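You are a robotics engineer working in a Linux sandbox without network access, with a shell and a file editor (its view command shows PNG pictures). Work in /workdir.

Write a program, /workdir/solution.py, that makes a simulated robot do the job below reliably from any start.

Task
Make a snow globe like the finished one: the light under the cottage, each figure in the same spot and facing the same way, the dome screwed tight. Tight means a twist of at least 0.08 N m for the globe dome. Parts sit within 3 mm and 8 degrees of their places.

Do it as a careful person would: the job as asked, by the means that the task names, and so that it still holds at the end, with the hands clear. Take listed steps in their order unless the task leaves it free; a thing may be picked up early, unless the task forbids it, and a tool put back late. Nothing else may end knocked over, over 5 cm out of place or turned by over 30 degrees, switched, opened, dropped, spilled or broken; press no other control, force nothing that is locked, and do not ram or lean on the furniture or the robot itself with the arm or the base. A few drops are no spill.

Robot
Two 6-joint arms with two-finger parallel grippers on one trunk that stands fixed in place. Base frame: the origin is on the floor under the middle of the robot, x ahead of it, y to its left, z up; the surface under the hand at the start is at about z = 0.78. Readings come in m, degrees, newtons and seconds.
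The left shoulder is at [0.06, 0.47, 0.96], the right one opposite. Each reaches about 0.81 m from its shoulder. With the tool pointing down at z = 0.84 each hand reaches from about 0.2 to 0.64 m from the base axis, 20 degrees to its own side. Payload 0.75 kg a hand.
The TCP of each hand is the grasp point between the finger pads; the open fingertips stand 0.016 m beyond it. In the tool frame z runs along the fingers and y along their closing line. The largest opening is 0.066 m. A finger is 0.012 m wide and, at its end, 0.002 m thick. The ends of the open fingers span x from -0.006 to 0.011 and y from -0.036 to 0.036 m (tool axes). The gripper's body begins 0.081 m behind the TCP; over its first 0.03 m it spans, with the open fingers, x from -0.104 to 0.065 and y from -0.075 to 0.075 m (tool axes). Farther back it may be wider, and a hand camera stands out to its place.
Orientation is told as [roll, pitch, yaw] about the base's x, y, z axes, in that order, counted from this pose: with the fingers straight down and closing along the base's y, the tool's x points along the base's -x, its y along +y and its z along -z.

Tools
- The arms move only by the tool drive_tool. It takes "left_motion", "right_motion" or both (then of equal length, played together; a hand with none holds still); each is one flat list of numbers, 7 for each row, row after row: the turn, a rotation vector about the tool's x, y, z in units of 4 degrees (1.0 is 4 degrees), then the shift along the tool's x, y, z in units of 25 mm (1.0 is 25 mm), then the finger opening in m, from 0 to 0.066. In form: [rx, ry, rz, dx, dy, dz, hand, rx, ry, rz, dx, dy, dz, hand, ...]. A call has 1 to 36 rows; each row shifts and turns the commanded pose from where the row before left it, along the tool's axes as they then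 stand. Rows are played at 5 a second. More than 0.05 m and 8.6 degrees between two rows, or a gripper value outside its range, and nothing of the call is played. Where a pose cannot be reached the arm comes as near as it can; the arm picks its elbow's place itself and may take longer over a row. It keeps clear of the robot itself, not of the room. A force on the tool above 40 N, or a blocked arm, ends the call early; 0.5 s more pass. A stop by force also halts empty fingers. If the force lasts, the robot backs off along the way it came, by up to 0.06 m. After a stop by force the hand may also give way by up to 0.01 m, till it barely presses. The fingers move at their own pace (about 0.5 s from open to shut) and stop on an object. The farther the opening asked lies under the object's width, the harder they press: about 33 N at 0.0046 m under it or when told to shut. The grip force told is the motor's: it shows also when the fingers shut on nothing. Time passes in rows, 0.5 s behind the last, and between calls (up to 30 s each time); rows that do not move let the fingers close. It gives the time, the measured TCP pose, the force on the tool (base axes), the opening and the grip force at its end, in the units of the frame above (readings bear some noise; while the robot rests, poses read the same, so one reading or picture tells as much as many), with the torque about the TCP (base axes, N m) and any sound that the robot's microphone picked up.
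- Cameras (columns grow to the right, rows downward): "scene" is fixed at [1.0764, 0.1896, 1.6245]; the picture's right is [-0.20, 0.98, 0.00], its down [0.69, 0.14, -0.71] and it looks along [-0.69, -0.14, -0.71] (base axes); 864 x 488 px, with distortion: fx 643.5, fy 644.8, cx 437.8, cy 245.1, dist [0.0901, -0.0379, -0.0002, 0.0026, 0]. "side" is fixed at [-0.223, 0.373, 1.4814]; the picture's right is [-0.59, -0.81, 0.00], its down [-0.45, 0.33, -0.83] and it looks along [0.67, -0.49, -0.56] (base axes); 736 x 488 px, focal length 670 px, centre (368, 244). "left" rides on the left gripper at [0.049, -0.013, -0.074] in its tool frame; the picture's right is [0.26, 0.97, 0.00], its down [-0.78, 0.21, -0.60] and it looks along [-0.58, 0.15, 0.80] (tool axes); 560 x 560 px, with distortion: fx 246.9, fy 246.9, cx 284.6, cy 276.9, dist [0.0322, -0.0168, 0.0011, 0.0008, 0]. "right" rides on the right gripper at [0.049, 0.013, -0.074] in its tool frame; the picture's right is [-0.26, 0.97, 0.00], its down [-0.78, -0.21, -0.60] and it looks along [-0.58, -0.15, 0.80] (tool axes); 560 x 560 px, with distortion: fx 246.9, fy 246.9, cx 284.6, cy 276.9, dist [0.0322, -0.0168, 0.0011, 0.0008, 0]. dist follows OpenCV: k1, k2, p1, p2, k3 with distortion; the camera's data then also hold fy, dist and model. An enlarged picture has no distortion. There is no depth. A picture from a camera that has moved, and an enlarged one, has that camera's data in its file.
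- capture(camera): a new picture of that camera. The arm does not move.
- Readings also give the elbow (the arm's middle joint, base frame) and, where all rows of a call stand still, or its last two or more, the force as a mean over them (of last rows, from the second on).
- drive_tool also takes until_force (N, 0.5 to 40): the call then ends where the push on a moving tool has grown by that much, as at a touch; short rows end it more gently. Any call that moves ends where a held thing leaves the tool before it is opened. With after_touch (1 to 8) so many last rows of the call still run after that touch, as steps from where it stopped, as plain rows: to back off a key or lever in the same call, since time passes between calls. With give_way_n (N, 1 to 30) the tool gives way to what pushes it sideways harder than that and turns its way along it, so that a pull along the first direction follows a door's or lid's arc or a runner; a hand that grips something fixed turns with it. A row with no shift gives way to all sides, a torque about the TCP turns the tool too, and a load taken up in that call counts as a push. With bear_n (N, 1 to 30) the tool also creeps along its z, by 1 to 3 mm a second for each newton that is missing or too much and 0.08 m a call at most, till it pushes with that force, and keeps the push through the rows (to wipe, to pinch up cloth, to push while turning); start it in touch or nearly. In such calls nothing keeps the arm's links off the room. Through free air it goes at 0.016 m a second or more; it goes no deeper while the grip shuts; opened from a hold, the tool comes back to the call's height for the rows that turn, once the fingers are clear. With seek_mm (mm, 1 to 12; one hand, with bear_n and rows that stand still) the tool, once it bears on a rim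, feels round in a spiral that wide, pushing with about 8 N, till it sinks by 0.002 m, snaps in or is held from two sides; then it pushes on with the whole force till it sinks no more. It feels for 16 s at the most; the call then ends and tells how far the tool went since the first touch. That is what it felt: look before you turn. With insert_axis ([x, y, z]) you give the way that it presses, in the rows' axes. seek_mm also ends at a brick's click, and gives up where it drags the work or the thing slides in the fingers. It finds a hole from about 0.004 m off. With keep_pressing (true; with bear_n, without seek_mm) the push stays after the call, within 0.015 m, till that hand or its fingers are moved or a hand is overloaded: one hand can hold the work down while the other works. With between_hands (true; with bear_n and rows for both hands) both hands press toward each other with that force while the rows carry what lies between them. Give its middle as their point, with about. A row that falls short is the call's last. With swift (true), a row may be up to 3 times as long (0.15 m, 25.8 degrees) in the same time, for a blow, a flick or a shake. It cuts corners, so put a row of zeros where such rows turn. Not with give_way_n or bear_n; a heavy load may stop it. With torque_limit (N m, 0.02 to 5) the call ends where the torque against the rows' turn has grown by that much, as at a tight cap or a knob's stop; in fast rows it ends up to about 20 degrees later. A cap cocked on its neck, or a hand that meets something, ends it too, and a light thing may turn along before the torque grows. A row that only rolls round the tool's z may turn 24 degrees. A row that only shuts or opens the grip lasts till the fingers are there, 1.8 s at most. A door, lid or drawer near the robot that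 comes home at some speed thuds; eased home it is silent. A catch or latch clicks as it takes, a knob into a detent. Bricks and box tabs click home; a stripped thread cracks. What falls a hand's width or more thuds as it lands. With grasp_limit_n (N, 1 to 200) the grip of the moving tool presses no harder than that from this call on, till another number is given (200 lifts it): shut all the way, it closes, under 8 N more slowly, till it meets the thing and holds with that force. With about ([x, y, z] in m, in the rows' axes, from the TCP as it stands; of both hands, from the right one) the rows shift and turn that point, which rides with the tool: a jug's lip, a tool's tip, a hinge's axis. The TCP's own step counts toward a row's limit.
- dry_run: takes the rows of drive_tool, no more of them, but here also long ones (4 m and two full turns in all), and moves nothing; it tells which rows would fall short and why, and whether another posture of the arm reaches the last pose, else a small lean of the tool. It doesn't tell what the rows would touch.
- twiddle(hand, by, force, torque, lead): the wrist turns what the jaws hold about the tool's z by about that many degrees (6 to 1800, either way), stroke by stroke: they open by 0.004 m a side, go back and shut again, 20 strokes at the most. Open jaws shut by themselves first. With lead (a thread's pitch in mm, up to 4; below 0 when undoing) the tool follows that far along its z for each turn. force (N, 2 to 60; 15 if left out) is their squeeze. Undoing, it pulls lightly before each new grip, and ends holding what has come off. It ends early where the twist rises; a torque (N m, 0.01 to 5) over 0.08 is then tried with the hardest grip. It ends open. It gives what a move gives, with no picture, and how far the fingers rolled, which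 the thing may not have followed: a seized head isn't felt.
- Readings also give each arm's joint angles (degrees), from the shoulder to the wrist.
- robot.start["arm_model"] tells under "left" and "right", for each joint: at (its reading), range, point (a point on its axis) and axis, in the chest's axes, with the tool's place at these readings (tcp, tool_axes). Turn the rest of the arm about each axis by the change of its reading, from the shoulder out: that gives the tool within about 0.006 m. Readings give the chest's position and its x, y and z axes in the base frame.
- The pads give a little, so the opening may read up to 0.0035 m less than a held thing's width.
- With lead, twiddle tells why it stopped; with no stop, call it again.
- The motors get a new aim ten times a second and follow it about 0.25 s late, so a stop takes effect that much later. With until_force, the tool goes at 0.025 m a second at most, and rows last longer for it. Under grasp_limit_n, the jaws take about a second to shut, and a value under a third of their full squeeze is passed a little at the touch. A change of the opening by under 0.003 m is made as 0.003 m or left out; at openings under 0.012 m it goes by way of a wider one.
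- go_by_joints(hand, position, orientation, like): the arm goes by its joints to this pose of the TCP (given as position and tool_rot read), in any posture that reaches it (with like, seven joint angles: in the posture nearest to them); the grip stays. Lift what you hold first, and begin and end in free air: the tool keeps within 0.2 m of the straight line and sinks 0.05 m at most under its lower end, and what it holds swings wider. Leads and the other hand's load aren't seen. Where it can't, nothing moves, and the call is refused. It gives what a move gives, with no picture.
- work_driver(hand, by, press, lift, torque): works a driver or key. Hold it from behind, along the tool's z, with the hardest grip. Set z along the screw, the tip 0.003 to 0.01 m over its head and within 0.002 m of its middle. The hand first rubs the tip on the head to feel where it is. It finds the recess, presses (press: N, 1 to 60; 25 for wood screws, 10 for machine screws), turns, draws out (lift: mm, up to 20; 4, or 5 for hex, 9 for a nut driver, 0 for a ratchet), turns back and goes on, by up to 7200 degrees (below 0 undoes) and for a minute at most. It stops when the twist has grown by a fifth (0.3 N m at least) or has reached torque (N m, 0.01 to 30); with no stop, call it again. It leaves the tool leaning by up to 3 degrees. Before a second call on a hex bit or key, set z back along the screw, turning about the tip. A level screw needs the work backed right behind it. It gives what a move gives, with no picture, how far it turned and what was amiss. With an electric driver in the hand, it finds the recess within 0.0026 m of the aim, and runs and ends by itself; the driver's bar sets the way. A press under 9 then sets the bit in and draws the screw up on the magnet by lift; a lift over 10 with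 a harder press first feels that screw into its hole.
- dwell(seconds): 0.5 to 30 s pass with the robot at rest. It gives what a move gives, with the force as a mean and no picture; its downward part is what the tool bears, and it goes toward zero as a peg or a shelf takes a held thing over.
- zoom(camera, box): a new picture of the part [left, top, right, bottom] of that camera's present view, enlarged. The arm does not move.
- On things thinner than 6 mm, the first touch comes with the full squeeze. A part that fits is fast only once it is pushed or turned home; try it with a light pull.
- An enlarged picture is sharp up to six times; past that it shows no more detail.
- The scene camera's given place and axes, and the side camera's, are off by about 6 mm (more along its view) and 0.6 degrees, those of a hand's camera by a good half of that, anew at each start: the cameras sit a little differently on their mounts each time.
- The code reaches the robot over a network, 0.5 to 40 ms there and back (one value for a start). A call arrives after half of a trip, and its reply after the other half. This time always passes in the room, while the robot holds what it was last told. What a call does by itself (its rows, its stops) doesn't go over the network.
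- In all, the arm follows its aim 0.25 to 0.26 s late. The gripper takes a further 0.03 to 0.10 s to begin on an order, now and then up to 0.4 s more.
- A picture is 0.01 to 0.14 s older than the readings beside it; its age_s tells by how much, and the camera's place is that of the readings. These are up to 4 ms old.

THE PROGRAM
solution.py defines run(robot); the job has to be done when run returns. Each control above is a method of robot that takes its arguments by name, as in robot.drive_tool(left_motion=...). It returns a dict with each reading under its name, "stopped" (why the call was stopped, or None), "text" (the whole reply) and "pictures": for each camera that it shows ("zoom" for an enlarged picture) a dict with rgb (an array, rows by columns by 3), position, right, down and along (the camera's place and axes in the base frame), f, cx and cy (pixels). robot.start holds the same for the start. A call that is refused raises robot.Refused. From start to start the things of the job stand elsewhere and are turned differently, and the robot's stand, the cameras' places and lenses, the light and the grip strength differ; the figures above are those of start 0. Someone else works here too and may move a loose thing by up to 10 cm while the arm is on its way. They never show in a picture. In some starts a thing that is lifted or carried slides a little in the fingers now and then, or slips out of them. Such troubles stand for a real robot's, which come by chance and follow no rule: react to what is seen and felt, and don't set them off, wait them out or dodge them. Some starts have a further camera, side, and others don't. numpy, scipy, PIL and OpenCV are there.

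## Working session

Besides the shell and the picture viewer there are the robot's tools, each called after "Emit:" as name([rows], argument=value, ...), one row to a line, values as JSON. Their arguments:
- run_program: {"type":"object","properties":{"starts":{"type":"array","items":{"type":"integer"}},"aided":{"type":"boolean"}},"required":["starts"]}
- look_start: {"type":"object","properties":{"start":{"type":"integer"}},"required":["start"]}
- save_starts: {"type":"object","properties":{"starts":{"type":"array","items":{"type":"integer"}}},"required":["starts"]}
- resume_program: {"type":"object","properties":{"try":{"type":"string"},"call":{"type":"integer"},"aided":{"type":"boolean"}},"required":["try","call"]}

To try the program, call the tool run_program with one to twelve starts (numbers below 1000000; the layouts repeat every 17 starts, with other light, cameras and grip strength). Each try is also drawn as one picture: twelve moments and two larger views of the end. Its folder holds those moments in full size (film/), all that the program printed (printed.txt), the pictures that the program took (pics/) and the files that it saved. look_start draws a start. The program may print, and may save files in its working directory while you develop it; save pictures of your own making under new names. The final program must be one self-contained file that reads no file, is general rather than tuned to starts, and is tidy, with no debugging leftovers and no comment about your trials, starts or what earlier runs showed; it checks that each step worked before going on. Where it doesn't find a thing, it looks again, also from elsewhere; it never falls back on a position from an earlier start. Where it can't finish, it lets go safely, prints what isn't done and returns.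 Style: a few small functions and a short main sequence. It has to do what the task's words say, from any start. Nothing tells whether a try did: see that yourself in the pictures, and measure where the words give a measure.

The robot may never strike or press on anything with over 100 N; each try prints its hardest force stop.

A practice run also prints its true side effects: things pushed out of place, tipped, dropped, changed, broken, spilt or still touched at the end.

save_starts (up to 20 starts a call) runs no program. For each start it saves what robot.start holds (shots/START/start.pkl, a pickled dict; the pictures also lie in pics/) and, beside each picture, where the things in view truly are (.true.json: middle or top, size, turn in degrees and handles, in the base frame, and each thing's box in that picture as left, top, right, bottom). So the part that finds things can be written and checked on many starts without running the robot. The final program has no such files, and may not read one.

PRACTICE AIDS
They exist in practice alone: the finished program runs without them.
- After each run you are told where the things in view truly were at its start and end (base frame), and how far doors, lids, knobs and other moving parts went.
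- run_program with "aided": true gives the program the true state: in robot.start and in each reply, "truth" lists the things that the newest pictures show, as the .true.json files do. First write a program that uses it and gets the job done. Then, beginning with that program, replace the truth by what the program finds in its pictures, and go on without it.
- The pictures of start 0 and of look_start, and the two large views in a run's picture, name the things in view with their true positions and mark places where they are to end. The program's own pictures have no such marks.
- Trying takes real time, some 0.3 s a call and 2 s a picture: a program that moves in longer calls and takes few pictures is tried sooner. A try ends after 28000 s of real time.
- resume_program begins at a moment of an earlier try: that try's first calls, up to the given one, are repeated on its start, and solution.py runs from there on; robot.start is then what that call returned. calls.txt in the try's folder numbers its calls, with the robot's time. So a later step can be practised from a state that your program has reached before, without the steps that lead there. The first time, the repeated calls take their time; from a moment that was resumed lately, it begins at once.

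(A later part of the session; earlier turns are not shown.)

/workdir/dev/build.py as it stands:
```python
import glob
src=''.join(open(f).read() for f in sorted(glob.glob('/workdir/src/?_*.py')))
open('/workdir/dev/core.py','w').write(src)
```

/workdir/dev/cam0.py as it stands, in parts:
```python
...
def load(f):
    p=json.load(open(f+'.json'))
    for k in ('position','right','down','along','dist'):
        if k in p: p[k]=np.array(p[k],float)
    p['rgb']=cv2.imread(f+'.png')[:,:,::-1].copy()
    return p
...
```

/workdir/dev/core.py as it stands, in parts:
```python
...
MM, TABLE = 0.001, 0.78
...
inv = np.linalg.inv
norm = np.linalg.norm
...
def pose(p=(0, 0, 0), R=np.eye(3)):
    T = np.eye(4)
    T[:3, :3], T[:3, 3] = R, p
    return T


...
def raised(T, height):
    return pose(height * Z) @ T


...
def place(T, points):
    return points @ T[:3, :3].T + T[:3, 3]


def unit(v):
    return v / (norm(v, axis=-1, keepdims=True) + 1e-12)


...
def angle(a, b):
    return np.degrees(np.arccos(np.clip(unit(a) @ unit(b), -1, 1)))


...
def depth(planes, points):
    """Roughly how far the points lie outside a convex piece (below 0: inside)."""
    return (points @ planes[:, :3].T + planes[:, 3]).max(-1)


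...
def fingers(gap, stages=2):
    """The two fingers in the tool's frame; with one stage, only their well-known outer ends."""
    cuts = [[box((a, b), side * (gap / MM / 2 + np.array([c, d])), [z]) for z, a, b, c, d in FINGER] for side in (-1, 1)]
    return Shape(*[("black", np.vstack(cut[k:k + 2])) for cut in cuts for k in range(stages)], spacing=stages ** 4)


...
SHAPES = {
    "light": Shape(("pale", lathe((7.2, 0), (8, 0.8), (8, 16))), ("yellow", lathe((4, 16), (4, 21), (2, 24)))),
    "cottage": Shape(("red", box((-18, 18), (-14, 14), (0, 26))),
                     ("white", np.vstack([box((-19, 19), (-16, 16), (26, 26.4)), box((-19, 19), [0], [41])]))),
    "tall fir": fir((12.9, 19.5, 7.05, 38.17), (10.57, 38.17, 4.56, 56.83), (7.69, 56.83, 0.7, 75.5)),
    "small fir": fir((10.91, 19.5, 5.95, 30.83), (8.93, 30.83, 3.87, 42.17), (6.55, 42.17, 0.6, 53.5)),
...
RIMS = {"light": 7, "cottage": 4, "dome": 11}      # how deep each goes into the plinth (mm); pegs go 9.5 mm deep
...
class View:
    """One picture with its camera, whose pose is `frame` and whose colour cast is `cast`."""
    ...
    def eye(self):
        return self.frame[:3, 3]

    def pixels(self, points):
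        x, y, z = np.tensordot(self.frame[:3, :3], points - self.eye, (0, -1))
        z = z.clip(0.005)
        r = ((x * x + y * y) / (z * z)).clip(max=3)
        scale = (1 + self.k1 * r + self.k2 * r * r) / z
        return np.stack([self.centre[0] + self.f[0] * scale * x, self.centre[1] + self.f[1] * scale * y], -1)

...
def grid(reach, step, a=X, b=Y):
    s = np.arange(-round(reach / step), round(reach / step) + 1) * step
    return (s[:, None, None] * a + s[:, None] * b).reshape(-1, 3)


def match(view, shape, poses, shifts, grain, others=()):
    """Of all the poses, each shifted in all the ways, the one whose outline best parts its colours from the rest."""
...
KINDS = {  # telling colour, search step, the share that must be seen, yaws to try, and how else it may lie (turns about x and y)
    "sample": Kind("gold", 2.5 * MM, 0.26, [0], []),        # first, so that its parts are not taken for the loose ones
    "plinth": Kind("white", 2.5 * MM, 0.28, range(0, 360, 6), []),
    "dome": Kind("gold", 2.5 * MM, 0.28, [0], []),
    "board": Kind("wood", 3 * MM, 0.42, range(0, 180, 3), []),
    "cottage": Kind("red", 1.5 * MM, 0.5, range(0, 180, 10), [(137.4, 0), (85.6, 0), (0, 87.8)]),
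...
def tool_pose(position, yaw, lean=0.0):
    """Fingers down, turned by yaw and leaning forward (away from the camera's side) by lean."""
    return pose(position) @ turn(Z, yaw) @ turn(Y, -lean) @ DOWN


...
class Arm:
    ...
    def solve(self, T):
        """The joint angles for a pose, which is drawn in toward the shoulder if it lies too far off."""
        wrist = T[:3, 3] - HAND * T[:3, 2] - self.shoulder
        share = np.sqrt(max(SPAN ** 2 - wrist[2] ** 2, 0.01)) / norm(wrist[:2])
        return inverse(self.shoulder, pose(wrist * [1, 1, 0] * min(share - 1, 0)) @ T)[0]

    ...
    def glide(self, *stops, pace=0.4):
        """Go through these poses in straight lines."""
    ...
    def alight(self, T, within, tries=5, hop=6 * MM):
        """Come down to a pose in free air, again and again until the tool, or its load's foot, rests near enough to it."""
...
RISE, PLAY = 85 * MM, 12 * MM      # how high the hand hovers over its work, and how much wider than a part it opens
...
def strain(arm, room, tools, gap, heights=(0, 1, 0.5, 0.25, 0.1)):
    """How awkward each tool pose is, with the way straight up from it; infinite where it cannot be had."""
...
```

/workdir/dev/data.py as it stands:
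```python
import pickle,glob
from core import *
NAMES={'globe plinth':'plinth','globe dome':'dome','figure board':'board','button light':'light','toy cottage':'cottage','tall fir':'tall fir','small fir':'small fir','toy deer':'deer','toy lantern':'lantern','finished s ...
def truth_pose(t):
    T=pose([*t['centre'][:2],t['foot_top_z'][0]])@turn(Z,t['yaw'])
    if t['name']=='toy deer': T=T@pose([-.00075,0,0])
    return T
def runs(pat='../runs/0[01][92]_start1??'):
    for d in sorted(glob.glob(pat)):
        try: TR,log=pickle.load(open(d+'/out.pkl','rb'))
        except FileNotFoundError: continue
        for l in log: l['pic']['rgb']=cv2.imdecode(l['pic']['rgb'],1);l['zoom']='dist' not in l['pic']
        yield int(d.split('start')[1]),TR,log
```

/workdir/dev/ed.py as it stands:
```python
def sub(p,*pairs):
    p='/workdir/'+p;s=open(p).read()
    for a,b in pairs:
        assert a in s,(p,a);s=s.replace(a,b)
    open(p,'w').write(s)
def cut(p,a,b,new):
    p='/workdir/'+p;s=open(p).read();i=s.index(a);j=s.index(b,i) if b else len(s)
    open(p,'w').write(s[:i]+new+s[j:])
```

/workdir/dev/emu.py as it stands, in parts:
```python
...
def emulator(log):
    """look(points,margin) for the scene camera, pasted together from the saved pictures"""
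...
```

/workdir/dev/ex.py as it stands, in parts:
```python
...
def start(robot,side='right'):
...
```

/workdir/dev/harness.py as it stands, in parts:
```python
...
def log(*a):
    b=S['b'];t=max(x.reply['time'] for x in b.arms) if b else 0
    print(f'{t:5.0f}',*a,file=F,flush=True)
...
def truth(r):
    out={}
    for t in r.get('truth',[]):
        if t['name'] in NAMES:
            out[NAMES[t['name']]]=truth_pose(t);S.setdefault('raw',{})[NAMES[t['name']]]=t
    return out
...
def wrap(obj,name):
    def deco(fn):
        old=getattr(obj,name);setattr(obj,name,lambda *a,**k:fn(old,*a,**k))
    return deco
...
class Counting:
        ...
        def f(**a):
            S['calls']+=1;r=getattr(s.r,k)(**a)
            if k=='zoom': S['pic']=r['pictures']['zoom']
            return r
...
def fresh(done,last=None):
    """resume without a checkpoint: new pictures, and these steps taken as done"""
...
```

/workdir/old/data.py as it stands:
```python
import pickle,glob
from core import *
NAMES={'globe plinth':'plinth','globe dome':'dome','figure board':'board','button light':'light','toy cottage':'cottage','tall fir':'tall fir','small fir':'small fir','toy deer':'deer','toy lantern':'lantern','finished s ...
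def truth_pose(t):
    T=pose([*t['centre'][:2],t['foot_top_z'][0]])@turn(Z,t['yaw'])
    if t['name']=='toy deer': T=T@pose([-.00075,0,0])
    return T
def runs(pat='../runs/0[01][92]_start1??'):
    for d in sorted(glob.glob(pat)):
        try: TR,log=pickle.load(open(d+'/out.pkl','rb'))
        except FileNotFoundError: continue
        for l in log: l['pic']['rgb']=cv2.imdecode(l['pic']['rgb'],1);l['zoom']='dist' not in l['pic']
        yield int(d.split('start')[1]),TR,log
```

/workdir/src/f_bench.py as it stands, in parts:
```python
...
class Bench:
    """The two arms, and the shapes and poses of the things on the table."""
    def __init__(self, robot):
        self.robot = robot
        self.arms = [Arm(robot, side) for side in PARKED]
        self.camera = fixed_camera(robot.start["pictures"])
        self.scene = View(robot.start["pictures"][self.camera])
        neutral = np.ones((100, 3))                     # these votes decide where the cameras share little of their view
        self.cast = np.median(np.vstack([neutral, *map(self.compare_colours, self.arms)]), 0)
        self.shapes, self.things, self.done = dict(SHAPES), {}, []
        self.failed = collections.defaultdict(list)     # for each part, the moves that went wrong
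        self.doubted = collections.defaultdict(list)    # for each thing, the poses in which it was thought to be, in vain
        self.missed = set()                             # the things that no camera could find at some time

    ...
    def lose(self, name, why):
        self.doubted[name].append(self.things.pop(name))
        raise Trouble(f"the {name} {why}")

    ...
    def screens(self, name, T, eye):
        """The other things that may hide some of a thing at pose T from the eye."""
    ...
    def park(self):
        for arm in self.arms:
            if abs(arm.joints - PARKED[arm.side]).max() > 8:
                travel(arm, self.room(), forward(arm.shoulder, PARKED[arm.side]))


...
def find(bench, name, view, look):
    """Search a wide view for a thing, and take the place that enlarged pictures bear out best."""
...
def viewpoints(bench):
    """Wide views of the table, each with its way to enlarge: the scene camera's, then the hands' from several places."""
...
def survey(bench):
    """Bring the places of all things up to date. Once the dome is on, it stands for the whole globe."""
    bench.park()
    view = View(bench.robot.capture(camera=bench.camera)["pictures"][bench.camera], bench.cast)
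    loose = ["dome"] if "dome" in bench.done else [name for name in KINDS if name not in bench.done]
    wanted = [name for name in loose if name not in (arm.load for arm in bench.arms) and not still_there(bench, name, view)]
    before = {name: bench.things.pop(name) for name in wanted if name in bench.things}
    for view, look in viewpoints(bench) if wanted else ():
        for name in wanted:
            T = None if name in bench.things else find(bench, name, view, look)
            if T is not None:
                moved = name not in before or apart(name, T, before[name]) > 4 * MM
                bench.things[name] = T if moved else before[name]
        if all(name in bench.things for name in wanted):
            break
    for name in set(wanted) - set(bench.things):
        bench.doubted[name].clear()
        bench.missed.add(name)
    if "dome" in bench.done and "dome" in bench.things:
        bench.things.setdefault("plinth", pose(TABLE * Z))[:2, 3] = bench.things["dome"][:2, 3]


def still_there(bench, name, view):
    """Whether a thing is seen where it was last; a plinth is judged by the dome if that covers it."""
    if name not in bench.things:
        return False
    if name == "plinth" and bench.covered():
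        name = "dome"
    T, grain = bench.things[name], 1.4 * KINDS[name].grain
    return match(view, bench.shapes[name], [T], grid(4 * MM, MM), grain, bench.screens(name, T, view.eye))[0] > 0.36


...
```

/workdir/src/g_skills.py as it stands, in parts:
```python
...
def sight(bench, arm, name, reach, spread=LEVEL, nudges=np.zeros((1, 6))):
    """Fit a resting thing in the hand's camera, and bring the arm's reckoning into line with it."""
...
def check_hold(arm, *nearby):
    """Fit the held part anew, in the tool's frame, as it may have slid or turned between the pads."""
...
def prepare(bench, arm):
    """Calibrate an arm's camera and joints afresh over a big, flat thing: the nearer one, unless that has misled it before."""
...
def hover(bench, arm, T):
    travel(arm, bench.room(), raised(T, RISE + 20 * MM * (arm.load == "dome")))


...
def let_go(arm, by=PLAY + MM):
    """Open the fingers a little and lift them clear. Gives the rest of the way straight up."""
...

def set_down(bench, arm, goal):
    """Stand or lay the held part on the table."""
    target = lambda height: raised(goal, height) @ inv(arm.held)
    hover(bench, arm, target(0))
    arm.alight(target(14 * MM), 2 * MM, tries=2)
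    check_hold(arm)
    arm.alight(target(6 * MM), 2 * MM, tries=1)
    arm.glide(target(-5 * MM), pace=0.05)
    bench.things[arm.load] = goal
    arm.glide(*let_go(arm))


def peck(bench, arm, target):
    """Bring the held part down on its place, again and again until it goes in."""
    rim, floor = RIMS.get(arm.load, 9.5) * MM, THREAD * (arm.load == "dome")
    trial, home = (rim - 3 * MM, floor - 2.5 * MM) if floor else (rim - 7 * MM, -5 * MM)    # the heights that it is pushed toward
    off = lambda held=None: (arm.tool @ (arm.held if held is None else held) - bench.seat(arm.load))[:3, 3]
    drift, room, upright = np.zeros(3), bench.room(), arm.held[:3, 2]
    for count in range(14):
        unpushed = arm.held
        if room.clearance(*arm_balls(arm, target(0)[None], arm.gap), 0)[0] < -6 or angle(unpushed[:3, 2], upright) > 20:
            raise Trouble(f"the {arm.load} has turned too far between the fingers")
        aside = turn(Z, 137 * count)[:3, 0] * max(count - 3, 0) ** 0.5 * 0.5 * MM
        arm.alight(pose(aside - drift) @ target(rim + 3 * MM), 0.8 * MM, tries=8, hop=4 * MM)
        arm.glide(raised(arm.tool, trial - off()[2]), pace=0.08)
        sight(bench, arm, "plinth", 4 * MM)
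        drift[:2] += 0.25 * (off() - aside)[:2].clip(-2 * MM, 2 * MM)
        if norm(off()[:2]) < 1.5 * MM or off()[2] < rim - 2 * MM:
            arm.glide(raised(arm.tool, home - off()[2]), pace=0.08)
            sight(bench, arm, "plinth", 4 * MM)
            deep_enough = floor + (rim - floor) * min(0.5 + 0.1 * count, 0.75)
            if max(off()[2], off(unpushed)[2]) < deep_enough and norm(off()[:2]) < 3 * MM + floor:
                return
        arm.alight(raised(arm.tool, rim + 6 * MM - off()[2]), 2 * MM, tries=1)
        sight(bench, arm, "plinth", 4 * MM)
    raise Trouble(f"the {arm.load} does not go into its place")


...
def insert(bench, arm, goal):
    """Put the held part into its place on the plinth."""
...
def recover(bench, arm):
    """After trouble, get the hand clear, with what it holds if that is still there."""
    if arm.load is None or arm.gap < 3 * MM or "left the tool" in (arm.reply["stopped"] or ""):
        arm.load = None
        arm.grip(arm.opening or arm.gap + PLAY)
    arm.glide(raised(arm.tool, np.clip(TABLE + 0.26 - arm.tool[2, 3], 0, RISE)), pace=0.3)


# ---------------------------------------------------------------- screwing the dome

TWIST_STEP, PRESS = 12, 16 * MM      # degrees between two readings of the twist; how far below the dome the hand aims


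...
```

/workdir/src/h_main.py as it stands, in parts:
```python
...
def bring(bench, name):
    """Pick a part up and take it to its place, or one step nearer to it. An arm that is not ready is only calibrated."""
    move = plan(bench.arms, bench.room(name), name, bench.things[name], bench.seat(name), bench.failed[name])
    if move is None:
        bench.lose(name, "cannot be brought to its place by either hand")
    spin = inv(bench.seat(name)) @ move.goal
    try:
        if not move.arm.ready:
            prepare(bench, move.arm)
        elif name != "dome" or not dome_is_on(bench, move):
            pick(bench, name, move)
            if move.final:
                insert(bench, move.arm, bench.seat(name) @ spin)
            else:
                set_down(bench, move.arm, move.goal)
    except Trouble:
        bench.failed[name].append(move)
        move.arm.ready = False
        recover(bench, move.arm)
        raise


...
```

View /workdir/dev/m2.png

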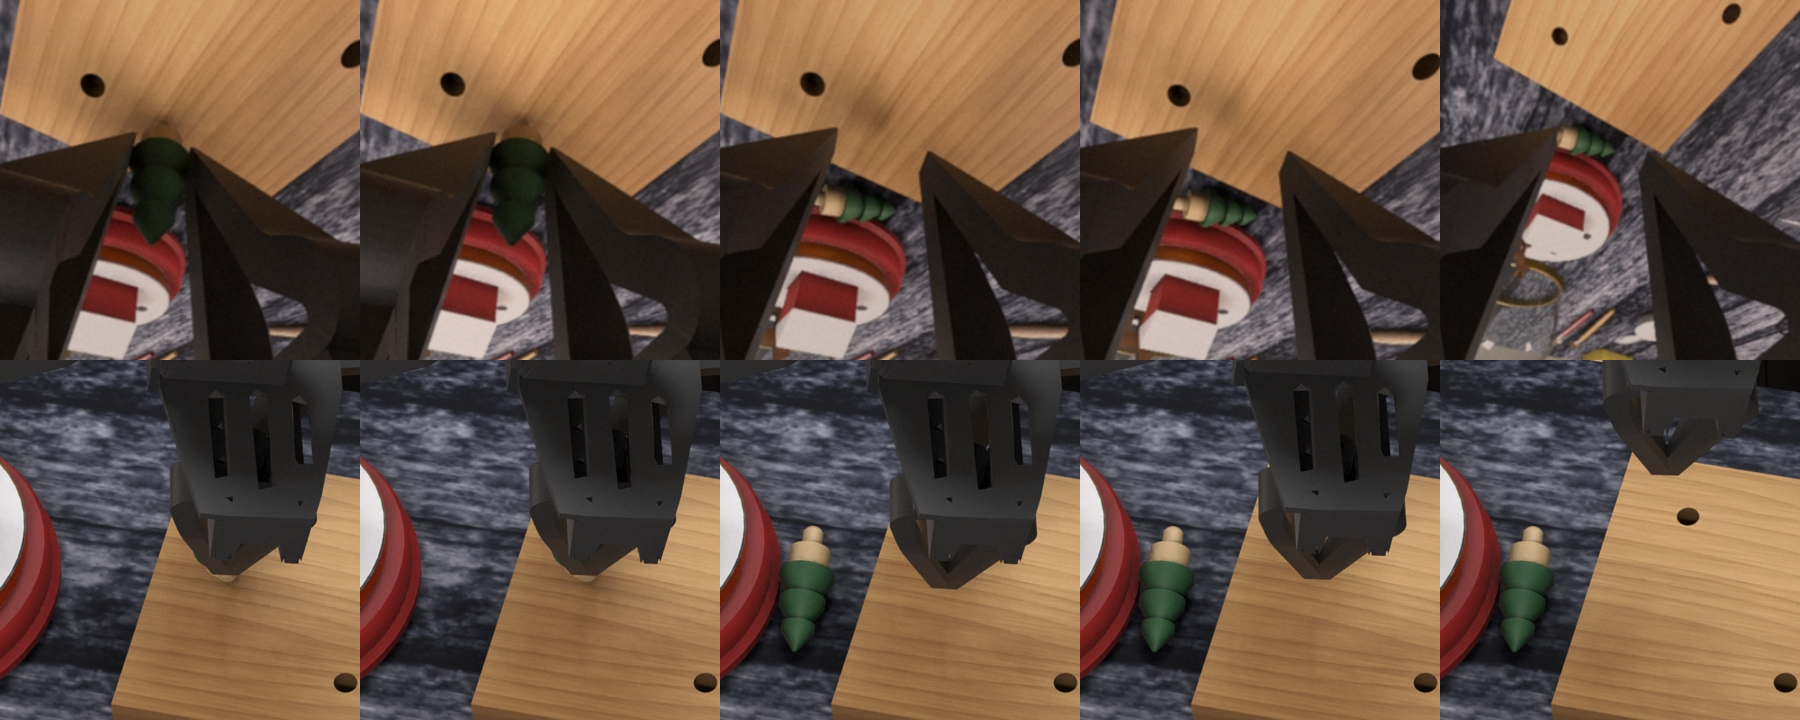

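```bash
cd /workdir/dev; cat > /tmp/e.py <<'E'
from ed import *
cut('src/g_skills.py','def set_down(','def peck(','''def set_down(bench, arm, goal):
    """Stand or lay the held part on the table. If it tilts as it lands, it is lifted and brought down more lightly."""
    target, lowest = lambda height: raised(goal, height) @ inv(arm.held), -5 * MM
    hover(bench, arm, target(0))
    for _ in range(4):
        arm.alight(target(14 * MM), 2 * MM, tries=2)
        check_hold(arm)
        arm.alight(target(6 * MM), 2 * MM, tries=1)
        arm.glide(target(lowest), pace=0.05)
        check_hold(arm)
        landed = arm.tool @ arm.held
        if angle(landed[:3, 2], Z) < 3 or arm.load in RIMS or goal[2, 2] < 0.9:
            break
        lowest = (lowest + 2 * (landed - goal)[2, 3]) / 3
    bench.things[arm.load] = goal
    arm.glide(*let_go(arm))


''')
sub('src/g_skills.py',('''

# ---------------------------------------------------------------- screwing the dome
''','''

def shoves(bench, name, other):
    """Ways to push a big thing a little off a part that lies against it: the cost, the arm, the tool's first pose and its shift."""
    outline = lambda name: place(bench.things[name], SHAPES[name].corners)
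    sides = np.insert(ConvexHull(outline(other)[:, :2]).equations, 2, 0, axis=1)
    gap, room = depth(sides, outline(name)).min(), bench.room()
    for offset in grid(70 * MM, 4 * MM) if -5 * MM < gap < PLAY else ():
        spot = np.r_[outline(name).mean(0)[:2], TABLE + 6 * MM] + offset
        way = -sides[(sides @ np.r_[spot, 1]).argmax(), :3]
        strayed = norm((bench.things[other] - bench.homes[other])[:3, 3] + 15 * MM * way)
        if 9 * MM < depth(sides, spot) < 13 * MM and strayed < 35 * MM:
            tools = np.array([tool_pose(spot, yaw, lean) @ pose(np.array([-4.5, 0, -16]) * MM)
                              for yaw in range(0, 360, 15) for lean in (0, 15, 30)])
            for arm in bench.arms:
                cost = strain(arm, room, tools, 0) + (norm(offset) + 3 * gap) / (10 * MM)
                if np.isfinite(cost).any():
                    yield cost.min(), arm, other, tools[cost.argmin()], 21 * MM * way


def make_room(bench, name):
    """A part cannot be grasped: look for it again, and the next time push the board or the plinth off it with the shut fingers."""
    suspected = [other for other in ("board", "plinth") if other in bench.things and (bench.doubted[name] or name in bench.missed)]
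    options = [option for other in suspected for option in shoves(bench, name, other)]
    if not options:
        bench.lose(name, "cannot be brought to its place by either hand")
    _, arm, other, tool, shift = min(options, key=first)
    if not arm.ready:
        prepare(bench, arm)
    try:
        arm.opening = MM
        hover(bench, arm, tool)
        sight(bench, arm, name, 22 * MM)
        arm.alight(raised(tool, 30 * MM), 2 * MM, tries=2)
        arm.alight(tool, 2 * MM, tries=2)
        arm.glide(pose(shift) @ tool, pose(shift / 2) @ tool, pace=0.05)
    finally:
        recover(bench, arm)
    bench.park()
    bench.doubted[name].clear()
    del bench.things[other], bench.things[name]


# ---------------------------------------------------------------- screwing the dome
'''))
sub('src/h_main.py',('''        bench.lose(name, "cannot be brought to its place by either hand")
''','''        return make_room(bench, name)
'''))
sub('src/f_bench.py',
('''        self.missed = set()  ''','''        self.homes = {}                                 # where each thing was first found
        self.missed = set()  '''),
('''                bench.things[name] = T if moved else before[name]
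''','''                bench.things[name] = T if moved else before[name]
                bench.homes.setdefault(name, T)
'''),
('''    T, grain = bench.things[name], 1.4 * KINDS[name].grain
    return match(view, bench.shapes[name], [T], grid(4 * MM, MM), grain, bench.screens(name, T, view.eye))[0] > 0.36
''','''    shape, T = bench.shapes[name], bench.things[name]
    there, nearby = (match(view, shape, [T], shifts, 1.4 * KINDS[name].grain, bench.screens(name, T, view.eye))[0]
                     for shifts in (grid(4 * MM, MM), grid(shape.radius / 4, 2 * MM)))
    return there > max(0.36, 0.92 * nearby)
'''))
E
PYTHONPATH=.:$PYTHONPATH python3 /tmp/e.py && python3 build.py; cat > t66.py <<'E'
"""still_there scores of the first poses in all later scene pictures of a run"""
import sys,core
from emu import *
folder,s,a,z=sys.argv[1],*map(int,sys.argv[2:5])
fs=[f[:-4] for f in sorted(glob.glob(f'../runs/{folder}/pics/*.png')) if a<=int(f.split('/')[-1][:3])<=z]
pics=[load(f) for f in fs];log=[dict(pic=p,cam='scene') for p in pics if np.allclose(p['position'],pics[0]['position'])]
scene,look,R=emulator(log);r=R();r.start=pickle.load(open(f'../shots/{s}/start.pkl','rb'));b=Bench(r)
view,look=next(viewpoints(b))
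for n in ('sample','plinth','dome','board','cottage','tall fir','small fir','lantern','deer'): b.things[n]=find(b,n,view,look)
V=[View(load(f[:-4]),b.cast) for f in sorted(glob.glob(f'../runs/{folder}/pics/*_{b.camera}.png'))[1:19]]
for n,T in b.things.items():
    o=[]
    for v in V:
        x,y=(match(v,b.shapes[n],[T],g,1.4*KINDS[n].grain,b.screens(n,T,v.eye))[0] for g in(grid(4*MM,MM),grid(b.shapes[n].radius/4,2*MM)));o.append(f'{x*100:.0f}/{y*100:.0f}')
    print(n,*o)
E
python3 t66.py 103_start3016 3016 4 24; python3 t66.py 096_start3025 3025 4 24
```

```text
sample 65/65 65/65 65/64 65/65 65/64 65/64 65/64 65/64 65/64 65/65 65/65 65/64 65/65 65/65 65/64 65/65 65/65 65/65
plinth 77/77 77/77 75/74 75/74 76/74 68/68 71/70 71/70 71/70 71/70 71/70 71/71 71/70 71/70 71/70 71/70 71/70 71/70
dome 72/71 72/71 71/71 72/71 72/71 72/71 72/71 72/71 72/71 72/71 72/71 72/71 72/71 72/71 72/71 72/71 71/70 72/71
board 72/70 71/70 72/70 71/69 71/69 72/70 68/70 68/70 68/70 68/70 68/70 59/70 59/70 49/66 46/62 46/62 42/54 42/54
cottage 77/75 77/74 77/75 8/9 8/9 8/9 8/9 8/9 8/9 8/9 8/9 8/9 8/9 8/9 8/9 8/9 8/9 8/9
tall fir 25/25 25/25 23/23 24/24 24/24 24/24 24/24 24/24 24/24 25/25 24/24 25/25 24/24 25/25 26/26 26/26 25/25 25/25
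small fir 64/64 63/63 63/63 63/63 66/66 65/65 65/65 2/2 2/2 2/2 2/2 2/2 2/2 2/2 2/2 2/2 2/2 2/2
lantern 33/33 33/33 34/34 35/35 36/36 34/34 30/32 30/32 31/32 31/33 30/32 16/30 16/31 7/14 4/10 4/10 4/11 4/11
deer 61/60 60/60 60/59 61/61 61/61 61/60 15/19 15/20 15/19 16/20 15/20 16/20 16/21 19/19 17/20 17/20 14/18 14/19
sample 71/71 71/70 71/71 71/71 71/71 71/71 71/71 71/71 71/70 71/70 71/71 71/70 71/71 71/71 71/71
plinth 85/85 85/85 87/86 86/86 87/86 87/86 87/86 87/86 85/85 85/84 82/80 82/81 76/75 67/67 67/67
dome 78/76 78/77 78/77 77/77 78/77 78/77 77/76 77/77 78/77 79/78 77/76 77/76 78/77 5/13 5/13
board 93/93 94/93 94/94 93/92 93/92 93/92 93/92 93/92 92/92 92/92 92/92 89/93 89/92 90/93 90/92
cottage 70/70 69/69 69/69 5/6 5/6 5/6 5/7 5/7 5/7 5/7 5/6 6/6 6/7 6/7 6/6
tall fir 25/25 26/26 25/25 26/26 26/26 25/25 25/25 25/25 25/25 25/25 25/25 26/26 2/2 2/2 2/2
small fir 73/73 72/72 72/72 73/73 72/72 72/72 72/72 72/72 72/72 72/72 2/2 2/2 2/2 2/2 2/2
lantern 48/47 47/47 48/48 46/46 47/47 45/45 47/47 46/46 46/46 48/48 47/47 6/8 6/8 6/8 6/8
deer 72/69 72/69 72/69 72/70 72/70 72/70 72/70 72/70 72/70 15/22 15/21 13/20 13/19 13/20 13/20
```

```bash
cd /workdir; cat >> dev/harness.py <<'E'
@wrap(core,'make_room')
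def _(old,bench,name):
    t=time.time();f=lambda:[(n,S['raw'][n]['centre'],S['raw'][n]['yaw']) for n in(name,'board','plinth') if n in truth(bench.robot.capture(camera='scene'))]
    log(' ROOM before',f())
    try: old(bench,name)
    finally: log(' ROOM after',f(),f'{time.time()-t:.0f}s')
@wrap(core,'shoves')
def _(old,bench,name,other):
    t=time.time();r=list(old(bench,name,other))
    if r: c,a,o,T,s=min(r,key=first);log(' SHOVE',other,len(r),f'cost {c:.1f}',a.side,T[:3,3].round(3).tolist(),s/MM,f'{time.time()-t:.0f}s')
    return r
E
cat > solution.py <<'E'
import sys
sys.path.insert(0,'/workdir/dev')
import harness
run=harness.fresh(3,4)
E
```

```text
(no output)
```

Emit:
resume_program(try="103_start3016", call=260, aided=true)

```text
start 3016: the program ran to its end; ended at 1114 s after 462 calls; force stops 0; side effects: none; picture: runs/106_start3016/film.png
truly, at the start (base frame, m): globe plinth middle [0.367, -0.137, 0.798], turned -1.0 degrees; button light middle [0.441, 0.123, 0.792], turned -54.0 degrees; toy cottage middle [0.468, 0.074, 0.8], turned -61.0 degrees; tall fir middle [0.348, 0.186, 0.818], turned 105.0 degrees; small fir middle [0.31, 0.254, 0.807], turned 114.0 degrees; toy deer middle [0.315, 0.049, 0.81], turned -90.0 degrees; toy lantern middle [0.385, 0.105, 0.819], turned -90.0 degrees; globe dome middle [0.394, -0.308, 0.85], turned -71.0 degrees; figure board middle [0.35, 0.05, 0.788], turned -90.0 degrees; clear wrapper middle [0.587, -0.028, 0.785], its own corners [[0.553, -0.024, 0.78], [0.561, -0.048, 0.78], [0.62, -0.025, 0.78], [0.615, -0.011, 0.781]], 72% lying open; paste spatula middle [0.676, -0.106, 0.787], turned -147.0 degrees; fine paintbrush middle [0.65, -0.05, 0.783], turned 23.0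 degrees; small sorting dish middle [0.625, -0.29, 0.793], turned -90.0 degrees; fox card middle [0.579, 0.277, 0.781], turned -48.0 degrees; soft dusting brush middle [0.524, -0.41, 0.785], turned -87.0 degrees; flat paintbrush middle [0.559, -0.4, 0.785], turned -82.0 degrees
truly, at the end (base frame, m): globe plinth middle [0.365, -0.149, 0.798], turned 1.0 degrees; toy cottage middle [0.365, -0.127, 0.832], turned 1.0 degrees; tall fir middle [0.348, 0.186, 0.818], turned 105.0 degrees; small fir middle [0.402, -0.141, 0.833], turned 74.0 degrees; toy deer middle [0.353, -0.177, 0.83], turned 1.0 degrees; toy lantern middle [0.385, 0.123, 0.819], turned -88.0 degrees; globe dome middle [0.394, -0.308, 0.85], turned -71.0 degrees; finished snow globe middle [0.326, -0.498, 0.863], turned -82.0 degrees; soft dusting brush middle [0.524, -0.41, 0.785], turned -87.0 degrees; flat paintbrush middle [0.559, -0.4, 0.785], turned -82.0 degrees; foam tape roll middle [0.599, 0.46, 0.785], turned -90.0 degrees; greeting card middle [0.58, 0.63, 0.78], turned -84.0 degrees; paper hat cutout middle [0.576, 0.378, 0.781], turned 101.0 degrees; plywood sledge shape middle [0.611, 0.392, 0.783], turned 70.0 degrees; paper poinsettia middle [0.614, 0.395, 0.78], turned 63.0 degrees; paper poinsettia middle [0.631, 0.411, 0.781], turned -15.0 degrees
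Trying again: the small fir cannot be brought to its place by either hand
Trying again: the small fir cannot be brought to its place by either hand
Trying again: the small fir cannot be brought to its place by either hand
Trying again: the small fir cannot be brought to its place by either hand
Trying again: the right arm was stopped: out of reach
Trying again: the small fir is not where it was
Trying again: the right arm was stopped: out of reach
Trying again: the right arm was stopped: out of reach
The snow globe is finished.
```

```bash
cd /workdir; cp dev/sol_103.py solution.py; grep -v " CP \|fingers \|CHECK\| held " $(ls -d runs/*_start3016 | tail -1)/log.txt | sed 's/  */ /g' | cut -c1-200 | head -60
```

```text
 423 SURVEY v7 sam 59 0.321,-0.469,0 y-0 | pli 63 0.365,-0.113,0 y-2 | dom 70 0.390,-0.283,0 | boa 79 0.351,0.073,1 y89 | tal 80 0.349,0.205,0 | sma 87 0.349,-0.029,14 tilt99 | lan 80 0.386,0.126,6
 423 == no plan small fir
 423 ROOM before [('small fir', [0.377, -0.05, 0.79], -49.0), ('plinth', [0.367, -0.135, 0.798], -1.0)]
 423 ROOM after [('small fir', [0.377, -0.05, 0.79], -49.0), ('plinth', [0.367, -0.135, 0.798], -1.0)] 10s
 423 PRINT Trying again: the small fir cannot be brought to its place by either hand
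 423 SURVEY v11 tal 81 0.349,0.205,0 | sma 71 0.349,-0.029,14 tilt99 | lan 80 0.386,0.126,6
 423 == no plan small fir
 423 ROOM before [('small fir', [0.377, -0.05, 0.79], -49.0), ('plinth', [0.367, -0.135, 0.798], -1.0)]
 423 SHOVE board 56 cost 7.7 right [0.42, -0.028, 0.802] [-14.6 15.1 -0.0] 1s
 423 SHOVE plinth 66 cost 8.1 right [0.334, -0.039, 0.802] [ 7.5 -19.6 -0.0] 0s
 476 v13 plinth 0.61 shift [-10.5 29.6] [ 0.0 0.0 0.5 0.1 -0.0 3.6]
 476 v14 plinth 0.60 shift [-0.2 -0.3] [ 0.0 0.0 -0.5 -0.1 0.0 -0.0]
 476 prepared right cam [ 3.4 -1.0 -3.4] off [ 0.0 0.3 0.2 -3.4 -1.7 -0.3] sh [-10.8 29.2 0.0]
 488 v15 small fir 0.71 shift [-7.9 1.8] [ 0.0 0.0 -1.3 0.0 -1.3 2.7]
 516 ROOM after [('small fir', [0.377, -0.05, 0.79], -49.0), ('plinth', [0.367, -0.135, 0.798], -1.0)] 60s
 516 SURVEY v19 boa 80 0.351,0.078,1 y91 | tal 80 0.349,0.205,0 | sma 87 0.349,-0.029,14 tilt99 | lan 79 0.384,0.132,6
 516 == no plan small fir
 516 ROOM before [('small fir', [0.377, -0.05, 0.79], -49.0), ('plinth', [0.367, -0.135, 0.798], -1.0)]
 516 ROOM after [('small fir', [0.377, -0.05, 0.79], -49.0), ('plinth', [0.367, -0.135, 0.798], -1.0)] 12s
 516 PRINT Trying again: the small fir cannot be brought to its place by either hand
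 516 SURVEY v23 tal 80 0.349,0.205,0 | sma 72 0.349,-0.029,14 tilt99 | lan 80 0.384,0.132,6
 516 == no plan small fir
 516 ROOM before [('small fir', [0.377, -0.05, 0.79], -49.0), ('plinth', [0.367, -0.135, 0.798], -1.0)]
 516 SHOVE board 60 cost 9.6 right [0.335, -0.022, 0.802] [-0.3 21.0 -0.0] 0s
 516 SHOVE plinth 67 cost 8.0 right [0.331, -0.037, 0.802] [ 8.7 -19.1 -0.0] 0s
 558 v25 small fir 0.79 shift [12.7 -4.1] [ 0.0 0.0 -2.1 -0.1 3.0 3.3]
 581 ROOM after [('small fir', [0.377, -0.05, 0.79], -49.0), ('plinth', [0.368, -0.139, 0.798], 0.0)] 39s
 581 SURVEY v29 pli 63 0.366,-0.116,0 y-1 | tal 80 0.349,0.205,0 | sma 88 0.349,-0.029,14 tilt99 | lan 79 0.384,0.132,6
 581 == no plan small fir
 581 ROOM before [('small fir', [0.377, -0.05, 0.79], -49.0), ('plinth', [0.368, -0.139, 0.798], 0.0)]
 581 ROOM after [('small fir', [0.377, -0.05, 0.79], -49.0), ('plinth', [0.368, -0.139, 0.798], 0.0)] 9s
 581 PRINT Trying again: the small fir cannot be brought to its place by either hand
 581 SURVEY v33 tal 79 0.349,0.205,0 | sma 71 0.349,-0.029,14 tilt99 | lan 80 0.384,0.132,6
 581 == no plan small fir
 581 ROOM before [('small fir', [0.377, -0.05, 0.79], -49.0), ('plinth', [0.368, -0.139, 0.798], 0.0)]
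 581 SHOVE board 61 cost 9.6 right [0.335, -0.022, 0.802] [-0.3 21.0 -0.0] 0s
 581 SHOVE plinth 67 cost 8.9 right [0.403, -0.044, 0.802] [ -8.4 -19.2 -0.0] 1s
 629 v35 small fir 0.87 shift [-3.1 2.6] [ 0.0 0.0 1.3 -0.1 1.0 3.9]
 656 ROOM after [('small fir', [0.377, -0.05, 0.79], -49.0), ('plinth', [0.364, -0.15, 0.798], 1.0)] 41s
 656 SURVEY v39 pli 62 0.362,-0.127,0 y0 | tal 80 0.349,0.205,0 | sma 87 0.349,-0.029,14 tilt99 | lan 79 0.384,0.132,6
 656 == no plan small fir
 656 ROOM before [('small fir', [0.377, -0.05, 0.79], -49.0), ('plinth', [0.364, -0.15, 0.798], 1.0)]
 656 ROOM after [('small fir', [0.377, -0.05, 0.79], -49.0), ('plinth', [0.364, -0.15, 0.798], 1.0)] 11s
 656 PRINT Trying again: the small fir cannot be brought to its place by either hand
 656 SURVEY v43 tal 80 0.349,0.205,0 | sma 73 0.349,-0.029,14 tilt99 | lan 79 0.384,0.132,6
 656 == no plan small fir
 656 ROOM before [('small fir', [0.377, -0.05, 0.79], -49.0), ('plinth', [0.364, -0.15, 0.798], 1.0)]
 656 SHOVE board 61 cost 9.6 right [0.334, -0.022, 0.802] [-0.3 21.0 -0.0] 1s
 705 v45 small fir 0.82 shift [-2.4 0.9] [ 0.0 0.0 -0.1 -0.0 0.5 3.0]
 727 ROOM after [('small fir', [0.377, -0.05, 0.79], -49.0), ('plinth', [0.364, -0.15, 0.798], 1.0)] 39s
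 727 SURVEY v49 boa 80 0.352,0.088,1 y91 | tal 80 0.349,0.205,0 | sma 86 0.349,-0.029,14 tilt99 | lan 81 0.385,0.142,6
 727 == small fir right lean [1.0 0.0] w 0.0218 bite (5, 3) from [0.349, -0.029, 0.794] to [0.294, -0.213, 0.795] 3.9s
 744 v51 small fir 0.86 shift [ 1.2 -2.3] [ 0.0 0.0 1.0 -0.1 1.1 3.9]
 750 v52 small fir 0.79 shift [-0.3 0.5] [ 0.0 0.0 0.5 0.0 0.2 -0.1]
 753 gap 20.2 F 26.8 miss [ 0.8 -0.0 0.2] trim [0.4 2.0 5.0]
 779 before letting go TRUE rel [-126.2 -74.4 -43.2] yaw 70 tilt 100 pl [0.364, -0.15] 1.0
 779 after TRUE rel [-117.0 -63.6 -43.2] yaw 55 tilt 100 pl [0.364, -0.15] 1.0
 788 SURVEY v55 tal 80 0.349,0.205,0 | sma 79 0.305,-0.196,15 tilt100 | lan 81 0.385,0.142,6
 788 == small fir right lean [-40.0 60.0] w 0.0218 bite (4, 6) from [0.305, -0.196, 0.795] to seat 3.8s
 804 v57 small fir 0.81 shift [3.9 4.9] [ 0.0 0.0 -0.3 0.7 1.0 3.0]
```

```bash
cd /workdir; grep -v " CP \|fingers \|CHECK\|SURVEY\| prepared" runs/106_start3016/log.txt | sed 's/  */ /g' | awk '$1>=788' | cut -c1-260 | grep -v "plinth 0.[0-9]* shift [^h]*$" | head -40; grep -h "!!.*reach" runs/0[6-9]*/log.txt | sed 's/  */ /g' | cut -c1-260 | head
```

```text
 788 == small fir right lean [-40.0 60.0] w 0.0218 bite (4, 6) from [0.305, -0.196, 0.795] to seat 3.8s
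 804 v57 small fir 0.81 shift [3.9 4.9] [ 0.0 0.0 -0.3 0.7 1.0 3.0]
 808 !! right hand out of reach, approached as far as the arm can: row 14 (row 14: the arm would meet the robot's body; short by 0.006 m and 0.0 degrees)
 813 PRINT Trying again: the right arm was stopped: out of reach
 819 == small fir right lean [ 59.0 -40.0] w 0.0218 bite (4, 6) from [0.305, -0.196, 0.794] to seat 3.6s
 848 == small fir right lean [ 59.0 -40.0] w 0.0218 bite (4, 6) from [0.305, -0.196, 0.794] to seat 3.8s
 861 v66 small fir 0.82 shift [9.2 5.5] [ 0.0 0.0 -4.9 0.6 1.0 -1.1]
 868 v67 small fir 0.20 shift [0.0 0.0] [ 8.9 -4.0 -1.9 -0.4 -0.7 -3.7]
 868 v68 small fir 0.20 shift [0.0 0.0] [ 8.9 -4.0 -1.9 -0.4 -0.7 -3.7]
 873 PRINT Trying again: the small fir is not where it was
 878 == small fir right lean [-40.0 60.0] w 0.0218 bite (4, 6) from [0.305, -0.196, 0.795] to seat 3.9s
 910 == small fir right lean [-40.0 60.0] w 0.0218 bite (4, 6) from [0.305, -0.196, 0.795] to seat 3.8s
 924 v78 small fir 0.82 shift [4.7 4.2] [ 0.0 0.0 -0.5 0.6 1.0 3.0]
 930 !! right hand out of reach, approached as far as the arm can: row 15 (row 15: the arm would meet the robot's body; short by 0.006 m and 0.0 degrees)
 934 PRINT Trying again: the right arm was stopped: out of reach
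 940 == small fir right lean [ 59.0 -40.0] w 0.0218 bite (4, 6) from [0.305, -0.196, 0.794] to seat 3.8s
 969 == small fir right lean [ 59.0 -40.0] w 0.0218 bite (4, 6) from [0.305, -0.196, 0.794] to seat 3.8s
 982 v87 small fir 0.80 shift [9.5 5.8] [ 0.0 0.0 -4.8 0.7 1.1 -1.2]
 988 v88 small fir 0.29 shift [-3.3 -2.8] [ 0.0 0.0 -0.7 -0.3 -0.5 -0.0]
 988 v89 small fir 0.29 shift [-3.3 -2.8] [ 0.0 0.0 -0.7 -0.3 -0.5 -0.0]
 989 !! right hand out of reach, approached as far as the arm can: row 4 (row 4: the arm would meet the robot's body; short by 0.005 m and 0.0 degrees)
 994 PRINT Trying again: the right arm was stopped: out of reach
 999 == small fir right lean [ 48.0 -50.0] w 0.0218 bite (4, 6) from [0.305, -0.196, 0.789] to seat 3.8s
 1028 == small fir right lean [ 48.0 -50.0] w 0.0218 bite (4, 6) from [0.305, -0.196, 0.789] to seat 3.6s
 1040 v98 small fir 0.75 shift [8.6 3.8] [0.0 0.0 1.7 0.6 0.7 0.6]
 1048 v99 small fir 0.40 shift [-2.8 -2.4] [ 0.0 0.0 -0.3 -0.4 -0.8 -0.1]
 1056 gap 20.4 F 27.2 miss [ 0.1 -0.9 -0.5] trim [ 0.0 -2.3 1.6]
 1070 v100 plinth 0.61 shift [-10.0 -1.3] held 0.57 moved 1.2,0.3 rel [-11.2 -0.7 74.7] tilt [1.8 3.2] Fz 5.2 miss [ 0.1 -0.9 -0.5] then [124.3 62.6 107.2]
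 1077 v101 plinth 0.66 shift [0.8 1.4] held 0.58 moved 0.3,0.2 rel [ 0.2 0.4 44.2] tilt [0.4 0.9] Fz 3.2 miss [-0.2 -1.3 -1.4] then [0.0 0.0 0.0]
 1080 v102 plinth 0.65 shift [0.4 0.6] held 0.60 moved 0.4,0.2 rel [ 0.2 -0.1 16.4] tilt [0.2 0.3] Fz 4.9 miss [-0.2 -0.1 1.1] then [0.0 0.0 0.0]
 1093 v103 plinth 0.63 shift [0.4 0.1] held 0.63 moved 0.8,1.3 rel [-0.3 -1.1 3.6] tilt [0.1 0.8] Fz 4.3 miss [ 0.1 -0.4 -1.1] then [-0.9 -0.4 -8.3]
 1096 v104 plinth 0.61 shift [ 0.1 -0.1] held 0.63 moved 0.1,0.5 rel [ 0.3 -0.4 1.2] tilt [0.2 0.5] Fz 10.7 miss [ 0.1 -0.4 -1.1] then [ 0.2 0.5 -11.2]
 1101 before letting go TRUE rel [ 0.2 1.4 -0.3] yaw 73 tilt 1 pl [0.364, -0.15] 1.0
 1101 after TRUE rel [ 1.1 -0.6 -0.3] yaw 73 tilt 0 pl [0.365, -0.149] 1.0
 1102 v106 SEAT small fir 0.67 [ 0.2 -0.6 -0.0] tilt 0.7 yaw 0.0
 1110 PRINT The snow globe is finished.
 1110 FINAL cot ok tal BAD [ 24.8 327.2 -26.3] yaw 104 tilt 0 sma ok dee ok lan BAD [ 2.7 301.6 -20.3] yaw -89 tilt 0 dom BAD [ 26.2 -159.5 -25.5] yaw -72 tilt 0 plinth [0.365, -0.149] 1.0
 1110 END
 358 !! right hand out of reach, approached as far as the arm can: row 14 (row 14: the arm would meet the robot's body; short by 0.005 m and 0.0 degrees)
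```

```bash
cd /workdir/dev; cat > t67.py <<'E'
from emu import *
def ray(v,uv):
    p=cv2.undistortPoints(np.float32([[uv]]),np.array([[v.f[0],0,v.centre[0]],[0,v.f[1],v.centre[1]],[0,0,1]]),np.array([v.k1,v.k2,0,0]))[0,0]
    return unit(v.frame[:3,:3]@[*p,1])
A=View(load('../runs/096_start336/pics/004_scene'));B=View(load('../runs/103_start3016/pics/004_scene'))
def tri(a,b):
    M=sum(np.eye(3)-np.outer(d,d) for d in(ray(A,a),ray(B,b)));r=sum((np.eye(3)-np.outer(d,d))@e for d,e in((ray(A,a),A.eye),(ray(B,b),B.eye)));return np.linalg.solve(M,r)
print(tri((729,381),(574*1.35,(808-619)*1.35)),tri((306,164),(95*1.35,(748-619)*1.35)))
import sys
x,y,z=map(float,sys.argv[1:4]);ims=[]
for v in(A,B):
    im=np.uint8(v.rgb.clip(0,255))[...,::-1].copy();P=v.pixels(np.array([[-.2,-y,z],[x,-y,z],[x,0,z],[x,y,z],[-.2,y,z]]))
    cv2.polylines(im,[np.int32(P.round())],False,(0,255,0),1);ims.append(im)
cv2.imwrite('m1.png',np.hstack(ims))
E
python3 t67.py 0.2 0.6 0.834
```

```text
[0.23338894 0.59082275 0.89665118] [ 0.27762987 -0.47203407  0.92913974]
```

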